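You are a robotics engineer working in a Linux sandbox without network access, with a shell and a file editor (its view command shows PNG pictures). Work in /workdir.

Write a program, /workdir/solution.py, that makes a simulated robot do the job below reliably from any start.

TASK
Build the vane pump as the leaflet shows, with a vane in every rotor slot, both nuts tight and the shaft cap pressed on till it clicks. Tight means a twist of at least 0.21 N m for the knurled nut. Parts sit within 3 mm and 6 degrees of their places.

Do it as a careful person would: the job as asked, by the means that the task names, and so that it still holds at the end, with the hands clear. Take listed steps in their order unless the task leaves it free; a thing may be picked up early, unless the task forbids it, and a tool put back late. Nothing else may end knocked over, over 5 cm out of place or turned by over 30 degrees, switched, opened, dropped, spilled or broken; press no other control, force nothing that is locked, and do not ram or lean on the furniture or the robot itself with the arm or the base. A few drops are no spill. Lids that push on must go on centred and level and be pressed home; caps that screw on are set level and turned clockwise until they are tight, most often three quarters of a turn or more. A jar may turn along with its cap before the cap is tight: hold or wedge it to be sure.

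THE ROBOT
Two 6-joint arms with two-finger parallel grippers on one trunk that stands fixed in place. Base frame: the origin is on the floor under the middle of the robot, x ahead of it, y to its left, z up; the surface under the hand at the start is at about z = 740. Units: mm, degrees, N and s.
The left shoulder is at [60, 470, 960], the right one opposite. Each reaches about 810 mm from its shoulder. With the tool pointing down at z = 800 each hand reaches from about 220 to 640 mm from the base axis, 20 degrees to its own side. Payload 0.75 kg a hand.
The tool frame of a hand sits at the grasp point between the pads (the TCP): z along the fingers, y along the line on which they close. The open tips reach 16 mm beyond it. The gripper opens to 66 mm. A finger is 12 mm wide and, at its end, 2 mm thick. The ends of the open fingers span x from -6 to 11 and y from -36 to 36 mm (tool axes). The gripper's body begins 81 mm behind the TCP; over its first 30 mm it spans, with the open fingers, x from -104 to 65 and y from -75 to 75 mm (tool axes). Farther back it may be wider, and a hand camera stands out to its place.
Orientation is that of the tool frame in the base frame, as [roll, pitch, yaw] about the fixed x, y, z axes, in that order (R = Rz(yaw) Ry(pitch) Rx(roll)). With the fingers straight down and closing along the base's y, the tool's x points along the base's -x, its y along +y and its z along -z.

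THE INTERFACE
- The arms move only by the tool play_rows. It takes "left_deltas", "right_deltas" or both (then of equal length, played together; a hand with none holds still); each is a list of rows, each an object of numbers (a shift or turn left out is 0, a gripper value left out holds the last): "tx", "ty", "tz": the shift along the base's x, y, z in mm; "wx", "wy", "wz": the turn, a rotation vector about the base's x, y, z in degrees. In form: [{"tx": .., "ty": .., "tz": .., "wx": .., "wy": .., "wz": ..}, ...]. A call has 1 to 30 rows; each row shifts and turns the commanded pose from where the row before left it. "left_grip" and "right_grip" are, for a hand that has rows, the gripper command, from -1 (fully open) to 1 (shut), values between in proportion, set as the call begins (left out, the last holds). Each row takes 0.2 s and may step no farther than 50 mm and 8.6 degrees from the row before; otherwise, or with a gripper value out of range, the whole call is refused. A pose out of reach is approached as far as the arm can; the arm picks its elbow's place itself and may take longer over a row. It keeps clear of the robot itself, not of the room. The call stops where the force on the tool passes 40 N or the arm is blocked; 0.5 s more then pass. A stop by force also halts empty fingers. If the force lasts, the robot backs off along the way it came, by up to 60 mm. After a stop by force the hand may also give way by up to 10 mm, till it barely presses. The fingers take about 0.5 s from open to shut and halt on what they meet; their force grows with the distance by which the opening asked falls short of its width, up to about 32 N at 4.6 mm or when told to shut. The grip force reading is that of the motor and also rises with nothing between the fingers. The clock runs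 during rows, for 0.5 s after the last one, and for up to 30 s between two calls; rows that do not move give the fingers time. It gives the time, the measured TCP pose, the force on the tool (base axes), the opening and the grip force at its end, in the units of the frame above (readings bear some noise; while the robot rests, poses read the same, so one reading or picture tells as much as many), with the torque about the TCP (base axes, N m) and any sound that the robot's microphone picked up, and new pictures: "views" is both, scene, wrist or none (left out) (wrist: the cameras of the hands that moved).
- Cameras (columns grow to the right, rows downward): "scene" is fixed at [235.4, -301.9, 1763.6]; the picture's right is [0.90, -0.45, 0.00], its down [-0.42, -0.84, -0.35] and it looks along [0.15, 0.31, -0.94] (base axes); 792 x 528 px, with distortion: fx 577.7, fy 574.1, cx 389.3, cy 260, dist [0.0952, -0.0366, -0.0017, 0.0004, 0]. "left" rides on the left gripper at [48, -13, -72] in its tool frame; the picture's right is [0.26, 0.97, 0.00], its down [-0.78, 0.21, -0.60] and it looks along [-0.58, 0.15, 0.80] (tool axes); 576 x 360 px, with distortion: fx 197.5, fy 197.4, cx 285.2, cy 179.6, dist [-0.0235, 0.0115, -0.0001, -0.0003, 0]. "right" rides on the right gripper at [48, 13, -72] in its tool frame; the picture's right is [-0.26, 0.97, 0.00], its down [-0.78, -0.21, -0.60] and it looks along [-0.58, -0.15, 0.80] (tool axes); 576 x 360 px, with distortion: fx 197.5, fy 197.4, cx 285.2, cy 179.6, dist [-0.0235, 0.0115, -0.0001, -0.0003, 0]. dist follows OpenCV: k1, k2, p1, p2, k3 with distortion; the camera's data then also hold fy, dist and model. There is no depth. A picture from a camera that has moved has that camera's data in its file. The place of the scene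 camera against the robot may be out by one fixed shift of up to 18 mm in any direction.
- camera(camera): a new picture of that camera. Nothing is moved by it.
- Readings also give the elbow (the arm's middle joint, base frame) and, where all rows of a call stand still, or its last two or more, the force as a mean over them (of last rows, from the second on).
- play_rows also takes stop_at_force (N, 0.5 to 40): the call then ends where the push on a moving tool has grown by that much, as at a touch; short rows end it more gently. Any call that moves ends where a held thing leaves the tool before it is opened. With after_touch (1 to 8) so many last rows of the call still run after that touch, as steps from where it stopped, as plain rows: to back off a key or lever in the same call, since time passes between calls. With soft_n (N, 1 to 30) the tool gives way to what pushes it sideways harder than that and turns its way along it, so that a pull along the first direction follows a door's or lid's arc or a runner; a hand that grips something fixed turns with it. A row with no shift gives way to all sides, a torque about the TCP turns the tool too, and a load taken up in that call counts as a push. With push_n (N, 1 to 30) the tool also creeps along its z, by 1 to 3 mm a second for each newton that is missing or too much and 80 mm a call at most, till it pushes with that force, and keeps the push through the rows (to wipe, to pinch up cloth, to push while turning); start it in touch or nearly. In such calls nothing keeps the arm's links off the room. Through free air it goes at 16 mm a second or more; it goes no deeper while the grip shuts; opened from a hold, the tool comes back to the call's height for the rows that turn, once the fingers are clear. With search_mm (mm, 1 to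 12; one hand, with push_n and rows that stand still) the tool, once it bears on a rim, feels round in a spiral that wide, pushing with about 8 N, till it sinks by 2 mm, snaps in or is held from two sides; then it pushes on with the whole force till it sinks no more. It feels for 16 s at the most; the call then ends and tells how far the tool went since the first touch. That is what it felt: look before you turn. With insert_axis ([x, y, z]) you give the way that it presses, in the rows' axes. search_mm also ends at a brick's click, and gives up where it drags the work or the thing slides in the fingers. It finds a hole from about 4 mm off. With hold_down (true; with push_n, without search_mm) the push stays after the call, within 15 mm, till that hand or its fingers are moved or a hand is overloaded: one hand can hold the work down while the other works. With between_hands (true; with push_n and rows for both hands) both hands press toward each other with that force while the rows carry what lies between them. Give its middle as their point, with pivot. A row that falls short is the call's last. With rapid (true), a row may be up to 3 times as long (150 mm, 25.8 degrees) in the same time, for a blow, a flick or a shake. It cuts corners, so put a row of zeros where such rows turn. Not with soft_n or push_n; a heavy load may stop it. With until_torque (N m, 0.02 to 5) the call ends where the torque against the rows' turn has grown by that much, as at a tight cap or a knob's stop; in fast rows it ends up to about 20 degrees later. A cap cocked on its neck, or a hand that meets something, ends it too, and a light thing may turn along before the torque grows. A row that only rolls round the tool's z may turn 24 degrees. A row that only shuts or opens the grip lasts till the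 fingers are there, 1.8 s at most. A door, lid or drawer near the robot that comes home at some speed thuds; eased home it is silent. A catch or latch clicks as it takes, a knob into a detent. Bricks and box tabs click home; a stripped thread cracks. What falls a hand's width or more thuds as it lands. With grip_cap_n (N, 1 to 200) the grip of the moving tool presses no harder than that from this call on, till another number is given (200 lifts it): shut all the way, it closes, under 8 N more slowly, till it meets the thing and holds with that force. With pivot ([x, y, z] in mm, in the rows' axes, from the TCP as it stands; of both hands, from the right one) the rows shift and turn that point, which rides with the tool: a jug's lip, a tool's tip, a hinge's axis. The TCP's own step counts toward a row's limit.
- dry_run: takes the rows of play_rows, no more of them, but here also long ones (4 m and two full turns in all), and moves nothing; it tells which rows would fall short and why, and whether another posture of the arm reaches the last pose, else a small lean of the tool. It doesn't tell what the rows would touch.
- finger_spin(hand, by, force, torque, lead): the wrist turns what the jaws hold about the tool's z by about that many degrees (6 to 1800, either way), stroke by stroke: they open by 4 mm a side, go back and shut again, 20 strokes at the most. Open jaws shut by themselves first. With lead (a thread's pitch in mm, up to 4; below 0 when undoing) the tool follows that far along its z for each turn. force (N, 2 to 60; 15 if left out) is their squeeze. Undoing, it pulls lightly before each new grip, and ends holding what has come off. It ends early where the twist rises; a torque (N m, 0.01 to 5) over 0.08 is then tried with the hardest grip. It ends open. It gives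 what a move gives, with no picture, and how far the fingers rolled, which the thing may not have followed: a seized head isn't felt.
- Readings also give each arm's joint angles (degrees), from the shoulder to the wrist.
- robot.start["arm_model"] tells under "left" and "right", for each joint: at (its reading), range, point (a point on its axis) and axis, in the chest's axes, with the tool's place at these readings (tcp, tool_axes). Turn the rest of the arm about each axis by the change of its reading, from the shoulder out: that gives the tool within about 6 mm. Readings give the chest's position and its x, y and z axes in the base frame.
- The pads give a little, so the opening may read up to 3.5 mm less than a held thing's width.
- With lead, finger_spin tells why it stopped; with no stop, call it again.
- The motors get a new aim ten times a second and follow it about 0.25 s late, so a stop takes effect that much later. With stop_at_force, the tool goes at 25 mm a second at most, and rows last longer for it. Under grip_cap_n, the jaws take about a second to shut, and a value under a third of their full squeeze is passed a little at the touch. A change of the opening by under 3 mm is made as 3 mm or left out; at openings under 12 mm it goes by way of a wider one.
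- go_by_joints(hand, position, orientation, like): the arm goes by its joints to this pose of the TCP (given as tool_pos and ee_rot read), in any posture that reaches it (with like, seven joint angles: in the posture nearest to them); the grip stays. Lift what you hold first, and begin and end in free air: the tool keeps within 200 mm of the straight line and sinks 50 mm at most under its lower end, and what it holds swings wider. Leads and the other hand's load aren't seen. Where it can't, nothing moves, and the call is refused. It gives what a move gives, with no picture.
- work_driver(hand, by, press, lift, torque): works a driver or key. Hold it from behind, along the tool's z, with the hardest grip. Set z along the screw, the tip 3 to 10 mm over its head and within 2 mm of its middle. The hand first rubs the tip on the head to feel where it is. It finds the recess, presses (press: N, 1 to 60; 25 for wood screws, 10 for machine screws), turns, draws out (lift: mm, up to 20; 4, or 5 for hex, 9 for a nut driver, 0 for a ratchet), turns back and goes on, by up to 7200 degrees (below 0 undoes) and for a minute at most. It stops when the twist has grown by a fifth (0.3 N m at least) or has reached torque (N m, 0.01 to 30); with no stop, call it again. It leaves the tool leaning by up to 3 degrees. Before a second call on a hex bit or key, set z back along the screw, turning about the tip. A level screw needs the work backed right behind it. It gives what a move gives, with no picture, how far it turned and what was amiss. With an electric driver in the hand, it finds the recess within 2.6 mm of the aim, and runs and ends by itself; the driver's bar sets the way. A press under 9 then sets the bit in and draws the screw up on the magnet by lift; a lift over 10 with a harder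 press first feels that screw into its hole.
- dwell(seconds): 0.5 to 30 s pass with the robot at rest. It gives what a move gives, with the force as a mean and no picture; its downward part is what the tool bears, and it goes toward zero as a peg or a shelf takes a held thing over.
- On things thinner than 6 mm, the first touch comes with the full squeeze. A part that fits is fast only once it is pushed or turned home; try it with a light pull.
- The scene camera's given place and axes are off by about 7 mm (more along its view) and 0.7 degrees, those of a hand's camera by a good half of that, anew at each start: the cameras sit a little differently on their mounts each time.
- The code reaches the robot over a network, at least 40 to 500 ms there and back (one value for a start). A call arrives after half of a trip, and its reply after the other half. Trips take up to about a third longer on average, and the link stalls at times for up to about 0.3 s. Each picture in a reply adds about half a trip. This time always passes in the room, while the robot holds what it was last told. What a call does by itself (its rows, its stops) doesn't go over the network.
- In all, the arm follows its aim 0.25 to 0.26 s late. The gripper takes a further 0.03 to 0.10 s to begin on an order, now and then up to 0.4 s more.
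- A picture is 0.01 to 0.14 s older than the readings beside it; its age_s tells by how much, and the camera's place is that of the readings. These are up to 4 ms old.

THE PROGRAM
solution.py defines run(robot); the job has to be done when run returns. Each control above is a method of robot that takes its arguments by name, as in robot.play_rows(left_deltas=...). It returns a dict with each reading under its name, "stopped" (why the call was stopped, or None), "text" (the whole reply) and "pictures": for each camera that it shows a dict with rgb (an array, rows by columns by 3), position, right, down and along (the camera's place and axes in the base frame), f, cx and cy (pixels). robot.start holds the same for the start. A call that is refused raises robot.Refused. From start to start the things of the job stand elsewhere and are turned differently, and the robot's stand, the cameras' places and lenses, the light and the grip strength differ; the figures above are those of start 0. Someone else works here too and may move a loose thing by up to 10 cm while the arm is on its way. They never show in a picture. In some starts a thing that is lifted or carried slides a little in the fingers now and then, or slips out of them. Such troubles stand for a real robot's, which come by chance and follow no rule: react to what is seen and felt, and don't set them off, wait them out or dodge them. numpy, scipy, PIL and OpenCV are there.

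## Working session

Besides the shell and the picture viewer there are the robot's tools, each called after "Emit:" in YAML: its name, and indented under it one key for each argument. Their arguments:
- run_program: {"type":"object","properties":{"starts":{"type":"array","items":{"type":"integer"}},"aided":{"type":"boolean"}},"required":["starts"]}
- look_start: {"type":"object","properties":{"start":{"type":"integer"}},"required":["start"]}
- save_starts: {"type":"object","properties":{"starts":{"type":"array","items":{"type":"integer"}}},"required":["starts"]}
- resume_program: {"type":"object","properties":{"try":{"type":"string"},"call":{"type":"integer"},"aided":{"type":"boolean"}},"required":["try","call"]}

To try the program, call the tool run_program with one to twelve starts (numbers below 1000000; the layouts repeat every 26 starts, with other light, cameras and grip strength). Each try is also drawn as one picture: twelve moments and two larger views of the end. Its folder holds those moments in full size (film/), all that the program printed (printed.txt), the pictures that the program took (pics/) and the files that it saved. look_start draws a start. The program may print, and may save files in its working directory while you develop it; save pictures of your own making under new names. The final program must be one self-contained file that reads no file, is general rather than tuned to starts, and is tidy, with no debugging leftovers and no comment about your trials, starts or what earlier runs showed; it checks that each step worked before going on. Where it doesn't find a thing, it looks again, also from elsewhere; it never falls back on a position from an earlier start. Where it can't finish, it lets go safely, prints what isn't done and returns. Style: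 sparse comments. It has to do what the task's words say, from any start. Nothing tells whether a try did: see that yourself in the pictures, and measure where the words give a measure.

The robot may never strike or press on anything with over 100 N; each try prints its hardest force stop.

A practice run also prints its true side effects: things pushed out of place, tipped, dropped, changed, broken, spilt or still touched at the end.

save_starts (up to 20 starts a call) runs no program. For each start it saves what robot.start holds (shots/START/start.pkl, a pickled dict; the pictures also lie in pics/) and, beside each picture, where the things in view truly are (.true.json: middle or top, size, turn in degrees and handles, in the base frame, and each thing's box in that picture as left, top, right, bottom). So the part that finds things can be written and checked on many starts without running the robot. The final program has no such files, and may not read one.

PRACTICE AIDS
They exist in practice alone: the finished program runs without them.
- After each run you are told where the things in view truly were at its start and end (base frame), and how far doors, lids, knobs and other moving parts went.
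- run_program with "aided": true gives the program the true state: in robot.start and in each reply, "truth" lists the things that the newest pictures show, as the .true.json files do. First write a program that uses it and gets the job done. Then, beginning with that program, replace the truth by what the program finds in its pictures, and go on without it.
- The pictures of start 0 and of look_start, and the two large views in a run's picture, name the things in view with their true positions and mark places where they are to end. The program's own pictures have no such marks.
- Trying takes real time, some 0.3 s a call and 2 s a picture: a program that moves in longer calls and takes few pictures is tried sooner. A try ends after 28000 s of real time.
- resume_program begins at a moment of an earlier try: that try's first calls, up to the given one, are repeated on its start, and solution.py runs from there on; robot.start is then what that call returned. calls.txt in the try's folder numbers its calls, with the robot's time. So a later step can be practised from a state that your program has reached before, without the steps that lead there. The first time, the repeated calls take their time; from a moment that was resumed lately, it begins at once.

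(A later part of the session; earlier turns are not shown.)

Emit:
run_program:
  starts: [1016,1019,160,221,1021,257,21,241,251,18,207,158]
  aided: true

```text
start 1016: the program ran to its end; ended at 160 s after 95 calls; force stops 0; side effects: none; picture: runs/051_start1016/film.png
truly, at the start (base frame, mm): bronze wear plate middle [429.0, 317.0, 762.0], turned -81.0 degrees; cam ring middle [564.0, 521.0, 759.0], turned 153.0 degrees; steel port plate middle [532.0, 334.0, 762.0], turned -81.0 degrees; pump cover middle [331.0, 256.0, 749.0], turned -138.0 degrees; dowel pin middle [645.0, -143.0, 778.0], turned -124.0 degrees; dowel pin middle [623.0, -176.0, 778.0], turned -124.0 degrees; pump shaft middle [595.0, -218.0, 791.0], turned -124.0 degrees; slotted rotor middle [551.0, -273.0, 777.0], turned -124.0 degrees; pump vane middle [577.0, -97.0, 770.0], turned -34.0 degrees; pump vane middle [557.0, -127.0, 770.0], turned -34.0 degrees; pump vane middle [537.0, -157.0, 770.0], turned -34.0 degrees; pump vane middle [517.0, -187.0, 770.0], turned -34.0 degrees; pump vane middle [497.0, -217.0, 770.0], turned -34.0 degrees; pump vane middle [477.0, -247.0, 770.0], turned -34.0 degrees; knurled nut middle [309.0, 3.0, 751.0], turned 109.0 degrees; knurled nut middle [273.0, 69.0, 751.0], turned 62.0 degrees
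truly, at the end (base frame, mm): bronze wear plate middle [429.0, 317.0, 762.0], turned -81.0 degrees; cam ring middle [564.0, 521.0, 759.0], turned 153.0 degrees; steel port plate middle [532.0, 334.0, 762.0], turned -81.0 degrees; pump cover middle [331.0, 256.0, 749.0], turned -138.0 degrees; dowel pin middle [645.0, -143.0, 778.0], turned -124.0 degrees; dowel pin middle [623.0, -176.0, 778.0], turned -124.0 degrees; pump shaft middle [595.0, -218.0, 791.0], turned -124.0 degrees; slotted rotor middle [551.0, -273.0, 777.0], turned -124.0 degrees; pump vane middle [577.0, -97.0, 770.0], turned -34.0 degrees; pump vane middle [557.0, -127.0, 770.0], turned -34.0 degrees; pump vane middle [537.0, -157.0, 770.0], turned -34.0 degrees; pump vane middle [517.0, -187.0, 770.0], turned -34.0 degrees; pump vane middle [497.0, -217.0, 770.0], turned -34.0 degrees; pump vane middle [477.0, -247.0, 770.0], turned -34.0 degrees; knurled nut middle [309.0, 3.0, 751.0], turned 109.0 degrees; shaft cap middle [355.0, 161.0, 748.0], turned -154.0 degrees

start 1019: the program ran to its end; ended at 56 s after 29 calls; force stops 0; side effects: none; picture: runs/051_start1019/film.png
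truly, at the start (base frame, mm): bronze wear plate middle [421.0, 325.0, 762.0], turned -95.0 degrees; cam ring middle [397.0, 488.0, 763.0], turned 173.0 degrees; steel port plate middle [524.0, 316.0, 762.0], turned -95.0 degrees; pump cover middle [574.0, 121.0, 756.0], turned -69.0 degrees; dowel pin middle [506.0, -119.0, 778.0], turned -97.0 degrees; dowel pin middle [502.0, -159.0, 778.0], turned -97.0 degrees; pump shaft middle [496.0, -208.0, 791.0], turned -97.0 degrees; slotted rotor middle [481.0, -277.0, 777.0], turned -97.0 degrees; pump vane middle [425.0, -109.0, 770.0], turned -7.0 degrees; pump vane middle [421.0, -145.0, 770.0], turned -7.0 degrees; pump vane middle [416.0, -181.0, 770.0], turned -7.0 degrees; pump vane middle [412.0, -217.0, 770.0], turned -7.0 degrees; pump vane middle [408.0, -252.0, 770.0], turned -7.0 degrees; pump vane middle [404.0, -288.0, 770.0], turned -7.0 degrees; knurled nut middle [487.0, 204.0, 752.0], turned -169.0 degrees; knurled nut middle [348.0, 55.0, 751.0], turned -9.0 degrees
truly, at the end (base frame, mm): bronze wear plate middle [421.0, 325.0, 762.0], turned -95.0 degrees; cam ring middle [397.0, 488.0, 763.0], turned 173.0 degrees; steel port plate middle [524.0, 316.0, 762.0], turned -95.0 degrees; pump cover middle [574.0, 121.0, 756.0], turned -69.0 degrees; dowel pin middle [506.0, -119.0, 778.0], turned -97.0 degrees; dowel pin middle [502.0, -159.0, 778.0], turned -97.0 degrees; pump vane middle [425.0, -109.0, 770.0], turned -7.0 degrees; pump vane middle [421.0, -145.0, 770.0], turned -7.0 degrees; pump vane middle [416.0, -181.0, 770.0], turned -7.0 degrees; pump vane middle [412.0, -217.0, 770.0], turned -7.0 degrees; knurled nut middle [487.0, 204.0, 752.0], turned -169.0 degrees; knurled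 nut middle [348.0, 55.0, 751.0], turned -9.0 degrees; shaft cap middle [512.0, -17.0, 748.0], turned -69.0 degrees; ribbed board middle [478.0, 385.0, 749.0], turned -95.0 degrees; pump parts holder middle [456.0, -204.0, 753.0], turned -97.0 degrees; leaflet middle [762.0, 125.0, 873.0], turned -98.0 degrees

start 160: the program ran to its end; ended at 111 s after 66 calls; force stops 0; side effects: none; picture: runs/051_start160/film.png
truly, at the start (base frame, mm): bronze wear plate middle [516.0, 200.0, 762.0], turned -97.0 degrees; cam ring middle [407.0, 115.0, 751.0], turned 24.0 degrees; steel port plate middle [620.0, 188.0, 762.0], turned -97.0 degrees; pump cover middle [658.0, 385.0, 758.0], turned -159.0 degrees; dowel pin middle [604.0, -185.0, 778.0], turned -89.0 degrees; dowel pin middle [605.0, -225.0, 778.0], turned -89.0 degrees; pump shaft middle [605.0, -275.0, 791.0], turned -89.0 degrees; slotted rotor middle [600.0, -345.0, 777.0], turned -89.0 degrees; pump vane middle [522.0, -186.0, 770.0], turned 1.0 degrees; pump vane middle [523.0, -222.0, 770.0], turned 1.0 degrees; pump vane middle [523.0, -258.0, 770.0], turned 1.0 degrees; pump vane middle [524.0, -294.0, 770.0], turned 1.0 degrees; pump vane middle [524.0, -330.0, 770.0], turned 1.0 degrees; pump vane middle [525.0, -366.0, 770.0], turned 1.0 degrees; knurled nut middle [385.0, -79.0, 751.0], turned -137.0 degrees; knurled nut middle [509.0, 69.0, 751.0], turned 136.0 degrees
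truly, at the end (base frame, mm): bronze wear plate middle [516.0, 200.0, 762.0], turned -97.0 degrees; cam ring middle [407.0, 115.0, 751.0], turned 24.0 degrees; steel port plate middle [620.0, 188.0, 762.0], turned -97.0 degrees; pump cover middle [658.0, 385.0, 758.0], turned -159.0 degrees; dowel pin middle [604.0, -185.0, 778.0], turned -89.0 degrees; dowel pin middle [605.0, -225.0, 778.0], turned -89.0 degrees; pump shaft middle [605.0, -275.0, 791.0], turned -89.0 degrees; slotted rotor middle [600.0, -345.0, 777.0], turned -89.0 degrees; pump vane middle [522.0, -186.0, 770.0], turned 1.0 degrees; pump vane middle [523.0, -222.0, 770.0], turned 1.0 degrees; pump vane middle [523.0, -258.0, 770.0], turned 1.0 degrees; pump vane middle [524.0, -294.0, 770.0], turned 1.0 degrees; pump vane middle [524.0, -330.0, 770.0], turned 1.0 degrees; pump vane middle [525.0, -366.0, 770.0], turned 1.0 degrees; knurled nut middle [385.0, -79.0, 751.0], turned -137.0 degrees; knurled nut middle [509.0, 69.0, 751.0], turned 136.0 degrees

start 221: the program ran to its end; ended at 121 s after 61 calls; force stops 0; side effects: none; picture: runs/051_start221/film.png
truly, at the start (base frame, mm): bronze wear plate middle [450.0, 275.0, 762.0], turned -76.0 degrees; cam ring middle [566.0, 87.0, 758.0], turned 50.0 degrees; steel port plate middle [551.0, 300.0, 762.0], turned -76.0 degrees; pump cover middle [407.0, 453.0, 761.0], turned 21.0 degrees; dowel pin middle [647.0, -139.0, 778.0], turned -95.0 degrees; dowel pin middle [643.0, -179.0, 778.0], turned -95.0 degrees; pump shaft middle [638.0, -229.0, 791.0], turned -95.0 degrees; slotted rotor middle [626.0, -298.0, 777.0], turned -95.0 degrees; pump vane middle [565.0, -132.0, 770.0], turned -5.0 degrees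; pump vane middle [562.0, -168.0, 770.0], turned -5.0 degrees; pump vane middle [558.0, -203.0, 770.0], turned -5.0 degrees; pump vane middle [555.0, -239.0, 770.0], turned -5.0 degrees; pump vane middle [552.0, -275.0, 770.0], turned -5.0 degrees; pump vane middle [548.0, -311.0, 770.0], turned -5.0 degrees; knurled nut middle [491.0, -51.0, 752.0], turned 120.0 degrees; knurled nut middle [377.0, -294.0, 751.0], turned 90.0 degrees
truly, at the end (base frame, mm): bronze wear plate middle [450.0, 275.0, 762.0], turned -76.0 degrees; cam ring middle [566.0, 87.0, 758.0], turned 50.0 degrees; steel port plate middle [551.0, 300.0, 762.0], turned -76.0 degrees; pump cover middle [407.0, 453.0, 761.0], turned 21.0 degrees; dowel pin middle [647.0, -139.0, 778.0], turned -95.0 degrees; dowel pin middle [643.0, -179.0, 778.0], turned -95.0 degrees; pump shaft middle [638.0, -229.0, 791.0], turned -95.0 degrees; slotted rotor middle [626.0, -298.0, 777.0], turned -95.0 degrees; pump vane middle [565.0, -132.0, 770.0], turned -5.0 degrees; pump vane middle [562.0, -168.0, 770.0], turned -5.0 degrees; pump vane middle [558.0, -203.0, 770.0], turned -5.0 degrees; pump vane middle [555.0, -239.0, 770.0], turned -5.0 degrees; pump vane middle [552.0, -275.0, 770.0], turned -5.0 degrees; pump vane middle [548.0, -311.0, 770.0], turned -5.0 degrees; knurled nut middle [491.0, -51.0, 752.0], turned 120.0 degrees; knurled nut middle [377.0, -294.0, 751.0], turned 90.0 degrees

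start 1021: the program ran to its end; ended at 56 s after 29 calls; force stops 0; side effects: none; picture: runs/051_start1021/film.png
truly, at the start (base frame, mm): bronze wear plate middle [511.0, 165.0, 762.0], turned -66.0 degrees; cam ring middle [397.0, 318.0, 760.0], turned -135.0 degrees; steel port plate middle [606.0, 208.0, 762.0], turned -66.0 degrees; pump cover middle [334.0, 138.0, 749.0], turned 91.0 degrees; dowel pin middle [635.0, -181.0, 778.0], turned -102.0 degrees; dowel pin middle [627.0, -220.0, 778.0], turned -102.0 degrees; pump shaft middle [617.0, -269.0, 791.0], turned -102.0 degrees; slotted rotor middle [597.0, -337.0, 777.0], turned -102.0 degrees; pump vane middle [555.0, -165.0, 770.0], turned -12.0 degrees; pump vane middle [548.0, -200.0, 770.0], turned -12.0 degrees; pump vane middle [540.0, -235.0, 770.0], turned -12.0 degrees; pump vane middle [533.0, -271.0, 770.0], turned -12.0 degrees; pump vane middle [526.0, -306.0, 770.0], turned -12.0 degrees; pump vane middle [519.0, -341.0, 770.0], turned -12.0 degrees; knurled nut middle [306.0, -218.0, 751.0], turned 46.0 degrees; knurled nut middle [298.0, -382.0, 751.0], turned 74.0 degrees
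truly, at the end (base frame, mm): bronze wear plate middle [511.0, 165.0, 762.0], turned -66.0 degrees; cam ring middle [397.0, 318.0, 760.0], turned -135.0 degrees; steel port plate middle [606.0, 208.0, 762.0], turned -66.0 degrees; pump cover middle [334.0, 138.0, 749.0], turned 91.0 degrees; dowel pin middle [635.0, -181.0, 778.0], turned -102.0 degrees; dowel pin middle [627.0, -220.0, 778.0], turned -102.0 degrees; pump shaft middle [617.0, -269.0, 791.0], turned -102.0 degrees; slotted rotor middle [597.0, -337.0, 777.0], turned -102.0 degrees; pump vane middle [555.0, -165.0, 770.0], turned -12.0 degrees; pump vane middle [548.0, -200.0, 770.0], turned -12.0 degrees; pump vane middle [540.0, -235.0, 770.0], turned -12.0 degrees; pump vane middle [533.0, -271.0, 770.0], turned -12.0 degrees; pump vane middle [526.0, -306.0, 770.0], turned -12.0 degrees; pump vane middle [519.0, -341.0, 770.0], turned -12.0 degrees; knurled nut middle [306.0, -218.0, 751.0], turned 46.0 degrees; knurled nut middle [298.0, -382.0, 751.0], turned 74.0 degrees

start 257: the program ran to its end; ended at 77 s after 39 calls; force stops 0; side effects: none; picture: runs/051_start257/film.png
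truly, at the start (base frame, mm): bronze wear plate middle [516.0, 231.0, 762.0], turned -88.0 degrees; cam ring middle [497.0, 427.0, 761.0], turned -78.0 degrees; steel port plate middle [619.0, 235.0, 762.0], turned -88.0 degrees; pump cover middle [342.0, 180.0, 749.0], turned 13.0 degrees; dowel pin middle [448.0, -132.0, 778.0], turned -80.0 degrees; dowel pin middle [455.0, -172.0, 778.0], turned -80.0 degrees; pump shaft middle [463.0, -221.0, 791.0], turned -80.0 degrees; slotted rotor middle [470.0, -291.0, 777.0], turned -80.0 degrees; pump vane middle [367.0, -146.0, 770.0], turned 10.0 degrees; pump vane middle [373.0, -182.0, 770.0], turned 10.0 degrees; pump vane middle [380.0, -217.0, 770.0], turned 10.0 degrees; pump vane middle [386.0, -253.0, 770.0], turned 10.0 degrees; pump vane middle [392.0, -288.0, 770.0], turned 10.0 degrees; pump vane middle [398.0, -324.0, 770.0], turned 10.0 degrees; knurled nut middle [615.0, -4.0, 751.0], turned -49.0 degrees; knurled nut middle [606.0, -98.0, 751.0], turned 114.0 degrees
truly, at the end (base frame, mm): bronze wear plate middle [516.0, 231.0, 762.0], turned -88.0 degrees; cam ring middle [497.0, 427.0, 761.0], turned -78.0 degrees; steel port plate middle [619.0, 235.0, 762.0], turned -88.0 degrees; pump cover middle [342.0, 180.0, 749.0], turned 13.0 degrees; dowel pin middle [448.0, -132.0, 778.0], turned -80.0 degrees; dowel pin middle [455.0, -172.0, 778.0], turned -80.0 degrees; pump shaft middle [463.0, -221.0, 791.0], turned -80.0 degrees; slotted rotor middle [470.0, -291.0, 777.0], turned -80.0 degrees; pump vane middle [367.0, -146.0, 770.0], turned 10.0 degrees; pump vane middle [373.0, -182.0, 770.0], turned 10.0 degrees; pump vane middle [380.0, -217.0, 770.0], turned 10.0 degrees; pump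 vane middle [386.0, -253.0, 770.0], turned 10.0 degrees; pump vane middle [392.0, -288.0, 770.0], turned 10.0 degrees; pump vane middle [398.0, -324.0, 770.0], turned 10.0 degrees; knurled nut middle [615.0, -4.0, 751.0], turned -49.0 degrees; knurled nut middle [606.0, -98.0, 751.0], turned 114.0 degrees

start 21: the program ran to its end; ended at 147 s after 76 calls; force stops 0; side effects: none; picture: runs/051_start21/film.png
truly, at the start (base frame, mm): bronze wear plate middle [413.0, 186.0, 762.0], turned -89.0 degrees; cam ring middle [483.0, 55.0, 758.0], turned -167.0 degrees; steel port plate middle [517.0, 187.0, 762.0], turned -89.0 degrees; pump cover middle [584.0, 329.0, 758.0], turned 96.0 degrees; dowel pin middle [613.0, -194.0, 778.0], turned -96.0 degrees; dowel pin middle [609.0, -234.0, 778.0], turned -96.0 degrees; pump shaft middle [604.0, -283.0, 791.0], turned -96.0 degrees; slotted rotor middle [591.0, -352.0, 777.0], turned -96.0 degrees; pump vane middle [532.0, -186.0, 770.0], turned -6.0 degrees; pump vane middle [528.0, -221.0, 770.0], turned -6.0 degrees; pump vane middle [525.0, -257.0, 770.0], turned -6.0 degrees; pump vane middle [521.0, -293.0, 770.0], turned -6.0 degrees; pump vane middle [517.0, -329.0, 770.0], turned -6.0 degrees; pump vane middle [514.0, -365.0, 770.0], turned -6.0 degrees; knurled nut middle [629.0, -121.0, 751.0], turned -155.0 degrees; knurled nut middle [395.0, -285.0, 751.0], turned -73.0 degrees
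truly, at the end (base frame, mm): bronze wear plate middle [413.0, 186.0, 762.0], turned -89.0 degrees; cam ring middle [483.0, 55.0, 758.0], turned -167.0 degrees; steel port plate middle [517.0, 187.0, 762.0], turned -89.0 degrees; pump cover middle [584.0, 329.0, 758.0], turned 96.0 degrees; dowel pin middle [613.0, -194.0, 778.0], turned -96.0 degrees; dowel pin middle [609.0, -234.0, 778.0], turned -96.0 degrees; pump shaft middle [604.0, -283.0, 791.0], turned -96.0 degrees; slotted rotor middle [591.0, -352.0, 777.0], turned -96.0 degrees; pump vane middle [532.0, -186.0, 770.0], turned -6.0 degrees; pump vane middle [528.0, -221.0, 770.0], turned -6.0 degrees; pump vane middle [525.0, -257.0, 770.0], turned -6.0 degrees; pump vane middle [521.0, -293.0, 770.0], turned -6.0 degrees; pump vane middle [517.0, -329.0, 770.0], turned -6.0 degrees; pump vane middle [514.0, -365.0, 770.0], turned -6.0 degrees; knurled nut middle [629.0, -121.0, 751.0], turned -155.0 degrees; knurled nut middle [395.0, -285.0, 751.0], turned -73.0 degrees

start 241: the program ran to its end; ended at 73 s after 42 calls; force stops 0; side effects: none; picture: runs/051_start241/film.png
truly, at the start (base frame, mm): bronze wear plate middle [511.0, 165.0, 762.0], turned -66.0 degrees; cam ring middle [397.0, 318.0, 760.0], turned -135.0 degrees; steel port plate middle [606.0, 208.0, 762.0], turned -66.0 degrees; pump cover middle [334.0, 138.0, 749.0], turned 91.0 degrees; dowel pin middle [635.0, -181.0, 778.0], turned -102.0 degrees; dowel pin middle [627.0, -220.0, 778.0], turned -102.0 degrees; pump shaft middle [617.0, -269.0, 791.0], turned -102.0 degrees; slotted rotor middle [597.0, -337.0, 777.0], turned -102.0 degrees; pump vane middle [555.0, -165.0, 770.0],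 turned -12.0 degrees; pump vane middle [548.0, -200.0, 770.0], turned -12.0 degrees; pump vane middle [540.0, -235.0, 770.0], turned -12.0 degrees; pump vane middle [533.0, -271.0, 770.0], turned -12.0 degrees; pump vane middle [526.0, -306.0, 770.0], turned -12.0 degrees; pump vane middle [519.0, -341.0, 770.0], turned -12.0 degrees; knurled nut middle [306.0, -218.0, 751.0], turned 46.0 degrees; knurled nut middle [298.0, -382.0, 751.0], turned 74.0 degrees
truly, at the end (base frame, mm): bronze wear plate middle [511.0, 165.0, 762.0], turned -66.0 degrees; cam ring middle [397.0, 318.0, 760.0], turned -135.0 degrees; steel port plate middle [606.0, 208.0, 762.0], turned -66.0 degrees; pump cover middle [334.0, 138.0, 749.0], turned 91.0 degrees; dowel pin middle [635.0, -181.0, 778.0], turned -102.0 degrees; dowel pin middle [627.0, -220.0, 778.0], turned -102.0 degrees; pump shaft middle [617.0, -269.0, 791.0], turned -102.0 degrees; slotted rotor middle [597.0, -337.0, 777.0], turned -102.0 degrees; pump vane middle [555.0, -165.0, 770.0], turned -12.0 degrees; pump vane middle [548.0, -200.0, 770.0], turned -12.0 degrees; pump vane middle [540.0, -235.0, 770.0], turned -12.0 degrees; pump vane middle [533.0, -271.0, 770.0], turned -12.0 degrees; pump vane middle [526.0, -306.0, 770.0], turned -12.0 degrees; pump vane middle [519.0, -341.0, 770.0], turned -12.0 degrees; knurled nut middle [306.0, -218.0, 751.0], turned 46.0 degrees; knurled nut middle [298.0, -382.0, 751.0], turned 74.0 degrees

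start 251: the program ran to its end; ended at 71 s after 35 calls; force stops 0; side effects: none; picture: runs/051_start251/film.png
truly, at the start (base frame, mm): bronze wear plate middle [415.0, 189.0, 762.0], turned -84.0 degrees; cam ring middle [430.0, 48.0, 757.0], turned -46.0 degrees; steel port plate middle [519.0, 201.0, 762.0], turned -84.0 degrees; pump cover middle [504.0, 377.0, 763.0], turned -31.0 degrees; dowel pin middle [678.0, -151.0, 778.0], turned -116.0 degrees; dowel pin middle [661.0, -187.0, 778.0], turned -116.0 degrees; pump shaft middle [639.0, -232.0, 791.0], turned -116.0 degrees; slotted rotor middle [603.0, -292.0, 777.0], turned -116.0 degrees; pump vane middle [605.0, -115.0, 770.0], turned -26.0 degrees; pump vane middle [589.0, -148.0, 770.0], turned -26.0 degrees; pump vane middle [573.0, -180.0, 770.0], turned -26.0 degrees; pump vane middle [557.0, -212.0, 770.0], turned -26.0 degrees; pump vane middle [542.0, -245.0, 770.0], turned -26.0 degrees; pump vane middle [526.0, -277.0, 770.0], turned -26.0 degrees; knurled nut middle [368.0, -180.0, 751.0], turned 18.0 degrees; knurled nut middle [312.0, -314.0, 751.0], turned 110.0 degrees
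truly, at the end (base frame, mm): bronze wear plate middle [415.0, 189.0, 762.0], turned -84.0 degrees; cam ring middle [430.0, 48.0, 757.0], turned -46.0 degrees; steel port plate middle [519.0, 201.0, 762.0], turned -84.0 degrees; pump cover middle [504.0, 377.0, 763.0], turned -31.0 degrees; dowel pin middle [678.0, -151.0, 778.0], turned -116.0 degrees; dowel pin middle [661.0, -187.0, 778.0], turned -116.0 degrees; pump shaft middle [639.0, -232.0, 791.0], turned -116.0 degrees; slotted rotor middle [603.0, -292.0, 777.0], turned -116.0 degrees; pump vane middle [605.0, -115.0, 770.0], turned -26.0 degrees; pump vane middle [589.0, -148.0, 770.0], turned -26.0 degrees; pump vane middle [573.0, -180.0, 770.0], turned -26.0 degrees; pump vane middle [557.0, -212.0, 770.0], turned -26.0 degrees; pump vane middle [542.0, -245.0, 770.0], turned -26.0 degrees; pump vane middle [526.0, -277.0, 770.0], turned -26.0 degrees; knurled nut middle [368.0, -180.0, 751.0], turned 18.0 degrees; knurled nut middle [312.0, -314.0, 751.0], turned 110.0 degrees

start 18: the program ran to its end; ended at 83 s after 46 calls; force stops 0; side effects: none; picture: runs/051_start18/film.png
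truly, at the start (base frame, mm): bronze wear plate middle [325.0, 133.0, 762.0], turned -99.0 degrees; cam ring middle [310.0, 348.0, 757.0], turned -120.0 degrees; steel port plate middle [427.0, 116.0, 762.0], turned -99.0 degrees; pump cover middle [446.0, 289.0, 764.0], turned -144.0 degrees; dowel pin middle [534.0, -162.0, 778.0], turned -69.0 degrees; dowel pin middle [548.0, -200.0, 778.0], turned -69.0 degrees; pump shaft middle [566.0, -246.0, 791.0], turned -69.0 degrees; slotted rotor middle [586.0, -314.0, 777.0], turned -69.0 degrees; pump vane middle [457.0, -192.0, 770.0], turned 21.0 degrees; pump vane middle [470.0, -226.0, 770.0], turned 21.0 degrees; pump vane middle [483.0, -259.0, 770.0], turned 21.0 degrees; pump vane middle [496.0, -293.0, 770.0], turned 21.0 degrees; pump vane middle [509.0, -326.0, 770.0], turned 21.0 degrees; pump vane middle [522.0, -360.0, 770.0], turned 21.0 degrees; knurled nut middle [345.0, -49.0, 751.0], turned 97.0 degrees; knurled nut middle [407.0, -457.0, 751.0], turned -166.0 degrees
truly, at the end (base frame, mm): bronze wear plate middle [325.0, 133.0, 762.0], turned -99.0 degrees; cam ring middle [310.0, 348.0, 757.0], turned -120.0 degrees; steel port plate middle [427.0, 116.0, 762.0], turned -99.0 degrees; pump cover middle [446.0, 289.0, 764.0], turned -144.0 degrees; dowel pin middle [534.0, -162.0, 778.0], turned -69.0 degrees; dowel pin middle [548.0, -200.0, 778.0], turned -69.0 degrees; pump shaft middle [566.0, -246.0, 791.0], turned -69.0 degrees; slotted rotor middle [586.0, -314.0, 777.0], turned -69.0 degrees; pump vane middle [457.0, -192.0, 770.0], turned 21.0 degrees; pump vane middle [470.0, -226.0, 770.0], turned 21.0 degrees; pump vane middle [483.0, -259.0, 770.0], turned 21.0 degrees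; pump vane middle [496.0, -293.0, 770.0], turned 21.0 degrees; pump vane middle [509.0, -326.0, 770.0], turned 21.0 degrees; pump vane middle [522.0, -360.0, 770.0], turned 21.0 degrees; knurled nut middle [345.0, -49.0, 751.0], turned 97.0 degrees; knurled nut middle [407.0, -457.0, 751.0], turned -166.0 degrees

start 207: the program ran to its end; ended at 67 s after 34 calls; force stops 0; side effects: none; picture: runs/051_start207/film.png
truly, at the start (base frame, mm): bronze wear plate middle [492.0, 170.0, 762.0], turned -71.0 degrees; cam ring middle [402.0, 179.0, 756.0], turned -65.0 degrees; steel port plate middle [590.0, 204.0, 762.0], turned -71.0 degrees; pump cover middle [567.0, 424.0, 755.0], turned -141.0 degrees; dowel pin middle [573.0, -254.0, 778.0], turned -85.0 degrees; dowel pin middle [577.0, -294.0, 778.0], turned -85.0 degrees; pump shaft middle [581.0, -344.0, 791.0], turned -85.0 degrees; slotted rotor middle [580.0, -414.0, 777.0], turned -85.0 degrees; pump vane middle [492.0, -261.0, 770.0], turned 5.0 degrees; pump vane middle [495.0, -296.0, 770.0], turned 5.0 degrees; pump vane middle [497.0, -332.0, 770.0], turned 5.0 degrees; pump vane middle [500.0, -368.0, 770.0], turned 5.0 degrees; pump vane middle [503.0, -404.0, 770.0], turned 5.0 degrees; pump vane middle [506.0, -440.0, 770.0], turned 5.0 degrees; knurled nut middle [274.0, -266.0, 751.0], turned 18.0 degrees; knurled nut middle [301.0, -390.0, 751.0], turned -153.0 degrees
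truly, at the end (base frame, mm): bronze wear plate middle [492.0, 170.0, 762.0], turned -71.0 degrees; cam ring middle [402.0, 179.0, 756.0], turned -65.0 degrees; steel port plate middle [590.0, 204.0, 762.0], turned -71.0 degrees; pump cover middle [567.0, 424.0, 755.0], turned -141.0 degrees; dowel pin middle [573.0, -254.0, 778.0], turned -85.0 degrees; dowel pin middle [577.0, -294.0, 778.0], turned -85.0 degrees; pump shaft middle [581.0, -344.0, 791.0], turned -85.0 degrees; slotted rotor middle [580.0, -414.0, 777.0], turned -85.0 degrees; pump vane middle [492.0, -261.0, 770.0], turned 5.0 degrees; pump vane middle [495.0, -296.0, 770.0], turned 5.0 degrees; pump vane middle [497.0, -332.0, 770.0], turned 5.0 degrees; pump vane middle [500.0, -368.0, 770.0], turned 5.0 degrees; pump vane middle [503.0, -404.0, 770.0], turned 5.0 degrees; pump vane middle [506.0, -440.0, 770.0], turned 5.0 degrees; knurled nut middle [301.0, -390.0, 751.0], turned -153.0 degrees; shaft cap middle [697.0, -323.0, 748.0], turned -130.0 degrees

start 158: the program ran to its end; ended at 94 s after 50 calls; force stops 0; side effects: none; picture: runs/051_start158/film.png
truly, at the start (base frame, mm): bronze wear plate middle [429.0, 317.0, 762.0], turned -81.0 degrees; cam ring middle [564.0, 521.0, 759.0], turned 153.0 degrees; steel port plate middle [532.0, 334.0, 762.0], turned -81.0 degrees; pump cover middle [331.0, 256.0, 749.0], turned -138.0 degrees; dowel pin middle [645.0, -143.0, 778.0], turned -124.0 degrees; dowel pin middle [623.0, -176.0, 778.0], turned -124.0 degrees; pump shaft middle [595.0, -218.0, 791.0], turned -124.0 degrees; slotted rotor middle [551.0, -273.0, 777.0], turned -124.0 degrees; pump vane middle [577.0, -97.0, 770.0], turned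 -34.0 degrees; pump vane middle [557.0, -127.0, 770.0], turned -34.0 degrees; pump vane middle [537.0, -157.0, 770.0], turned -34.0 degrees; pump vane middle [517.0, -187.0, 770.0], turned -34.0 degrees; pump vane middle [497.0, -217.0, 770.0], turned -34.0 degrees; pump vane middle [477.0, -247.0, 770.0], turned -34.0 degrees; knurled nut middle [309.0, 3.0, 751.0], turned 109.0 degrees; knurled nut middle [273.0, 69.0, 751.0], turned 62.0 degrees
truly, at the end (base frame, mm): bronze wear plate middle [429.0, 317.0, 762.0], turned -81.0 degrees; cam ring middle [564.0, 521.0, 759.0], turned 153.0 degrees; steel port plate middle [532.0, 334.0, 762.0], turned -81.0 degrees; pump cover middle [331.0, 256.0, 749.0], turned -138.0 degrees; dowel pin middle [645.0, -143.0, 778.0], turned -124.0 degrees; dowel pin middle [623.0, -176.0, 778.0], turned -124.0 degrees; pump shaft middle [595.0, -218.0, 791.0], turned -124.0 degrees; slotted rotor middle [551.0, -273.0, 777.0], turned -124.0 degrees; pump vane middle [577.0, -97.0, 770.0], turned -34.0 degrees; pump vane middle [557.0, -127.0, 770.0], turned -34.0 degrees; pump vane middle [537.0, -157.0, 770.0], turned -34.0 degrees; pump vane middle [517.0, -187.0, 770.0], turned -34.0 degrees; pump vane middle [497.0, -217.0, 770.0], turned -34.0 degrees; pump vane middle [477.0, -247.0, 770.0], turned -34.0 degrees; knurled nut middle [309.0, 3.0, 751.0], turned 109.0 degrees; knurled nut middle [273.0, 69.0, 751.0], turned 62.0 degrees
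```

```bash
cd /workdir; for d in runs/051_*; do echo "== $d"; grep -h "KNOWN\|PRINT\|Error\|identify\|FAILED" $d/log.txt | cut -c1-330 | tr -d "'"; done; tail -20 runs/051_start1019/log.txt | cut -c1-200
```

```text
== runs/051_start1016
 126.0    identify ring 0.43 steel 0.75 cover 0.77
 156.1    identify ring 0.70 steel 0.64 cover 0.33
 159.4 KNOWN [(body, [484 102 801]), (tray, [572 -202 753]), (board, [475 386 749]), (leafle, [773 197 869]), (ring, [568 516 758]), (cover, [339 250 744]), (cap, [367 166 748]), (nut, [322 -3 751]), (nut, [286 62 749])]
NameError: name todo is not defined
== runs/051_start1019
  45.1    identify ring 0.49 steel 0.64 cover 0.79
  49.8    identify ring 0.75 steel 0.66 cover 0.63
  56.1 KNOWN [(body, [477 98 802]), (tray, [454 -199 753]), (board, [477 375 749]), (leafle, [765 125 868]), (ring, [398 478 761]), (cover, [569 117 755]), (cap, [510 -16 748]), (nut, [348 56 751]), (nut, [486 203 751])]
NameError: name todo is not defined
== runs/051_start1021
  46.4    identify ring 0.30 steel 0.76 cover 0.80
  49.5    identify ring 0.83 steel 0.53 cover 0.29
  55.4 KNOWN [(body, [479 -50 802]), (tray, [573 -254 753]), (board, [533 238 749]), (leafle, [795 -76 869]), (ring, [399 313 759]), (cover, [338 135 755]), (cap, [506 -446 748]), (nut, [296 -365 752]), (nut, [307 -204 752])]
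NameError: name todo is not defined
== runs/051_start158
  84.7    identify ring 0.57 steel 0.82 cover 0.94
  89.3    identify ring 0.84 steel 0.57 cover 0.32
  94.4 KNOWN [(body, [481 103 802]), (tray, [570 -189 753]), (board, [473 390 749]), (leafle, [879 292 868]), (ring, [566 521 759]), (cover, [335 257 749]), (cap, [362 166 748]), (nut, [314 6 751]), (nut, [277 69 751])]
NameError: name todo is not defined
== runs/051_start160
  63.3    identify ring 0.80 steel 0.66 cover 0.56
  99.8    identify ring 0.60 steel 0.65 cover 0.85
 110.9 KNOWN [(body, [517 -70 802]), (tray, [557 -281 753]), (board, [569 248 749]), (leafle, [772 -164 869]), (ring, [400 109 749]), (cover, [654 373 759]), (cap, [451 -442 749]), (nut, [380 -86 752]), (nut, [500 55 752])]
NameError: name todo is not defined
== runs/051_start18
  58.4    identify ring 0.43 steel 0.79 cover 0.83
  76.1    identify ring 0.74 steel 0.69 cover 0.61
  82.8 KNOWN [(body, [475 -47 802]), (tray, [529 -252 753]), (board, [382 191 749]), (leafle, [785 20 869]), (ring, [303 347 754]), (cover, [441 291 763]), (cap, [662 -247 748]), (nut, [411 -442 751]), (nut, [346 -43 751])]
NameError: name todo is not defined
== runs/051_start207
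  57.4    identify ring 0.62 steel 0.68 cover 0.84
  61.8    identify ring 0.79 steel 0.65 cover 0.58
  66.8 KNOWN [(body, [475 -57 802]), (tray, [536 -346 753]), (board, [518 241 749]), (leafle, [797 -8 869]), (ring, [401 174 755]), (cover, [567 416 755]), (cap, [687 -326 749]), (nut, [301 -387 752]), (nut, [276 -263 752])]
NameError: name todo is not defined
== runs/051_start21
== runs/051_start221
  96.1    identify ring 0.63 steel 0.77 cover 0.87
 116.3    identify ring 0.68 steel 0.45 cover 0.24
 120.6 KNOWN [(body, [480 40 802]), (tray, [599 -223 753]), (board, [488 342 749]), (leafle, [793 136 869]), (ring, [566 76 758]), (cover, [412 444 761]), (cap, [252 -28 749]), (nut, [380 -288 752]), (nut, [492 -54 753])]
NameError: name todo is not defined
== runs/051_start241
  42.9    identify ring 0.45 steel 0.66 cover 0.87
  64.0    identify ring 0.81 steel 0.72 cover 0.68
  72.5 KNOWN [(body, [474 -60 801]), (tray, [572 -262 753]), (board, [528 233 749]), (leafle, [791 -80 869]), (ring, [396 308 761]), (cover, [330 131 752]), (cap, [508 -454 748]), (nut, [297 -377 752]), (nut, [305 -215 752])]
NameError: name todo is not defined
== runs/051_start251
  61.7    identify ring 0.60 steel 0.70 cover 0.76
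  66.3    identify ring 0.76 steel 0.54 cover 0.53
  70.8 KNOWN [(body, [521 1 801]), (tray, [596 -205 753]), (board, [455 262 749]), (leafle, [841 14 869]), (ring, [424 51 759]), (cover, [498 379 762]), (cap, [432 -36 749]), (nut, [365 -171 752]), (nut, [311 -303 752])]
NameError: name todo is not defined
== runs/051_start257
  45.8    identify ring 0.40 steel 0.75 cover 0.79
  72.3    identify ring 0.69 steel 0.63 cover 0.41
  77.2 KNOWN [(body, [477 -3 801]), (tray, [423 -224 753]), (board, [560 292 749]), (leafle, [808 23 869]), (ring, [493 420 759]), (cover, [337 175 753]), (cap, [602 -239 750]), (nut, [607 -9 753]), (nut, [599 -101 753])]
NameError: name todo is not defined
  36.2 look 2 l[0.5 4.1 -0.6] body:0.72/219
  40.9  mv r 18  [416 -289 916] miss [-0.7 -0.7 0.3] 0.2 Fz 3
  41.8 look 3 r[-5 4.1 0] tray:0.73/150
  44.2  mv l 5  [574 169 852] miss [0.1 0.6 1.5] 0.2 Fz 0
  45.1 look 4 l[0.1 -0.5 -0.8] cover:0.78/175
  45.1    identify ring 0.49 steel 0.64 cover 0.79
  48.9  mv l 11  [419 495 867] miss [0.6 -0.7 2.9] 0.5 Fz -4
  49.8 look 5 l[1 -4.2 -0.9] ring:0.75/206
  49.8    identify ring 0.75 steel 0.66 cover 0.63
  54.4  mv r 15  [447 21 942] miss [-2.2 0.4 3.9] 0.3 Fz -2
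  56.1 look 6 r[5.9 -1.5 -5.7] body:0.51/232
  56.1 === checkpoint survey call 29 cpu 14
  56.1 KNOWN [('body', '[477 98 802]'), ('tray', '[454 -199 753]'), ('board', '[477 375 749]'), ('leafle', '[765 125 868]'), ('ring', '[398 478 761]'), ('cover', '[569 117 755]'), ('cap', '[510 -16 74
  56.1 Traceback (most recent call last):
  File "solution.py", line 2891, in run
    todo(c,PLAN.get(START,()))
    ^^^^
NameError: name 'todo' is not defined

  56.1 === checkpoint end call 29 cpu 14
```

```bash
cd /workdir; tail -30 runs/051_start21/log.txt | cut -c1-220; cat runs/051_start21/printed.txt | tail -20 | cut -c1-220
```

```text
 121.9 look 14 r[0 0 0] 
 124.6  mv l 7  [469 279 951] miss [1.9 -0.6 -1.8] 0.2 Fz -2
 125.5 look 15 l[5 -5.3 -2.6] 
 128.2  mv l 7  [421 476 978] miss [0.8 0 1.4] 0.2 Fz -0
 129.1 look 16 l[0 0 0] 
 132.3  mv r 10  [574 -452 950] miss [-0.4 -0.6 3.2] 0.4 Fz -3
 133.2 look 17 r[0 0 0] 
 134.9  mv r 4  [573 -299 978] miss [-0.3 0.7 0.9] 0.3 Fz -3
 135.8 look 18 r[-7 -6.6 -1.7] 
 138.2  mv r 5  [539 -129 951] miss [-3.2 1 -5.8] 0.8 Fz 0
 140.0 look 19 r[0 0 0] 
 143.3  mv l 10  [539 354 951] miss [1 0.5 1.4] 0.5 Fz 0
 144.2 look 20 l[-2.4 8.3 -2] 
 146.2  mv l 4  [558 508 942] miss [-0.7 2.4 1.8] 0.5 Fz -1
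 147.1 look 21 l[0 0 0] 
 147.1 Traceback (most recent call last):
  File "solution.py", line 2889, in run
    c.prepare();mark(c,'survey')
    ~~~~~~~~~^^
  File "solution.py", line 2756, in prepare
    self.survey()
    ~~~~~~~~~~~^^
  File "solution.py", line 1929, in survey
    self.locate(thing)
    ~~~~~~~~~~~^^^^^^^
  File "solution.py", line 1911, in locate
    raise Lost(f'the {thing.kind.name} is nowhere to be seen')
<run_path>.Lost: the pump body is nowhere to be seen

 147.1 === checkpoint end call 76 cpu 11
```

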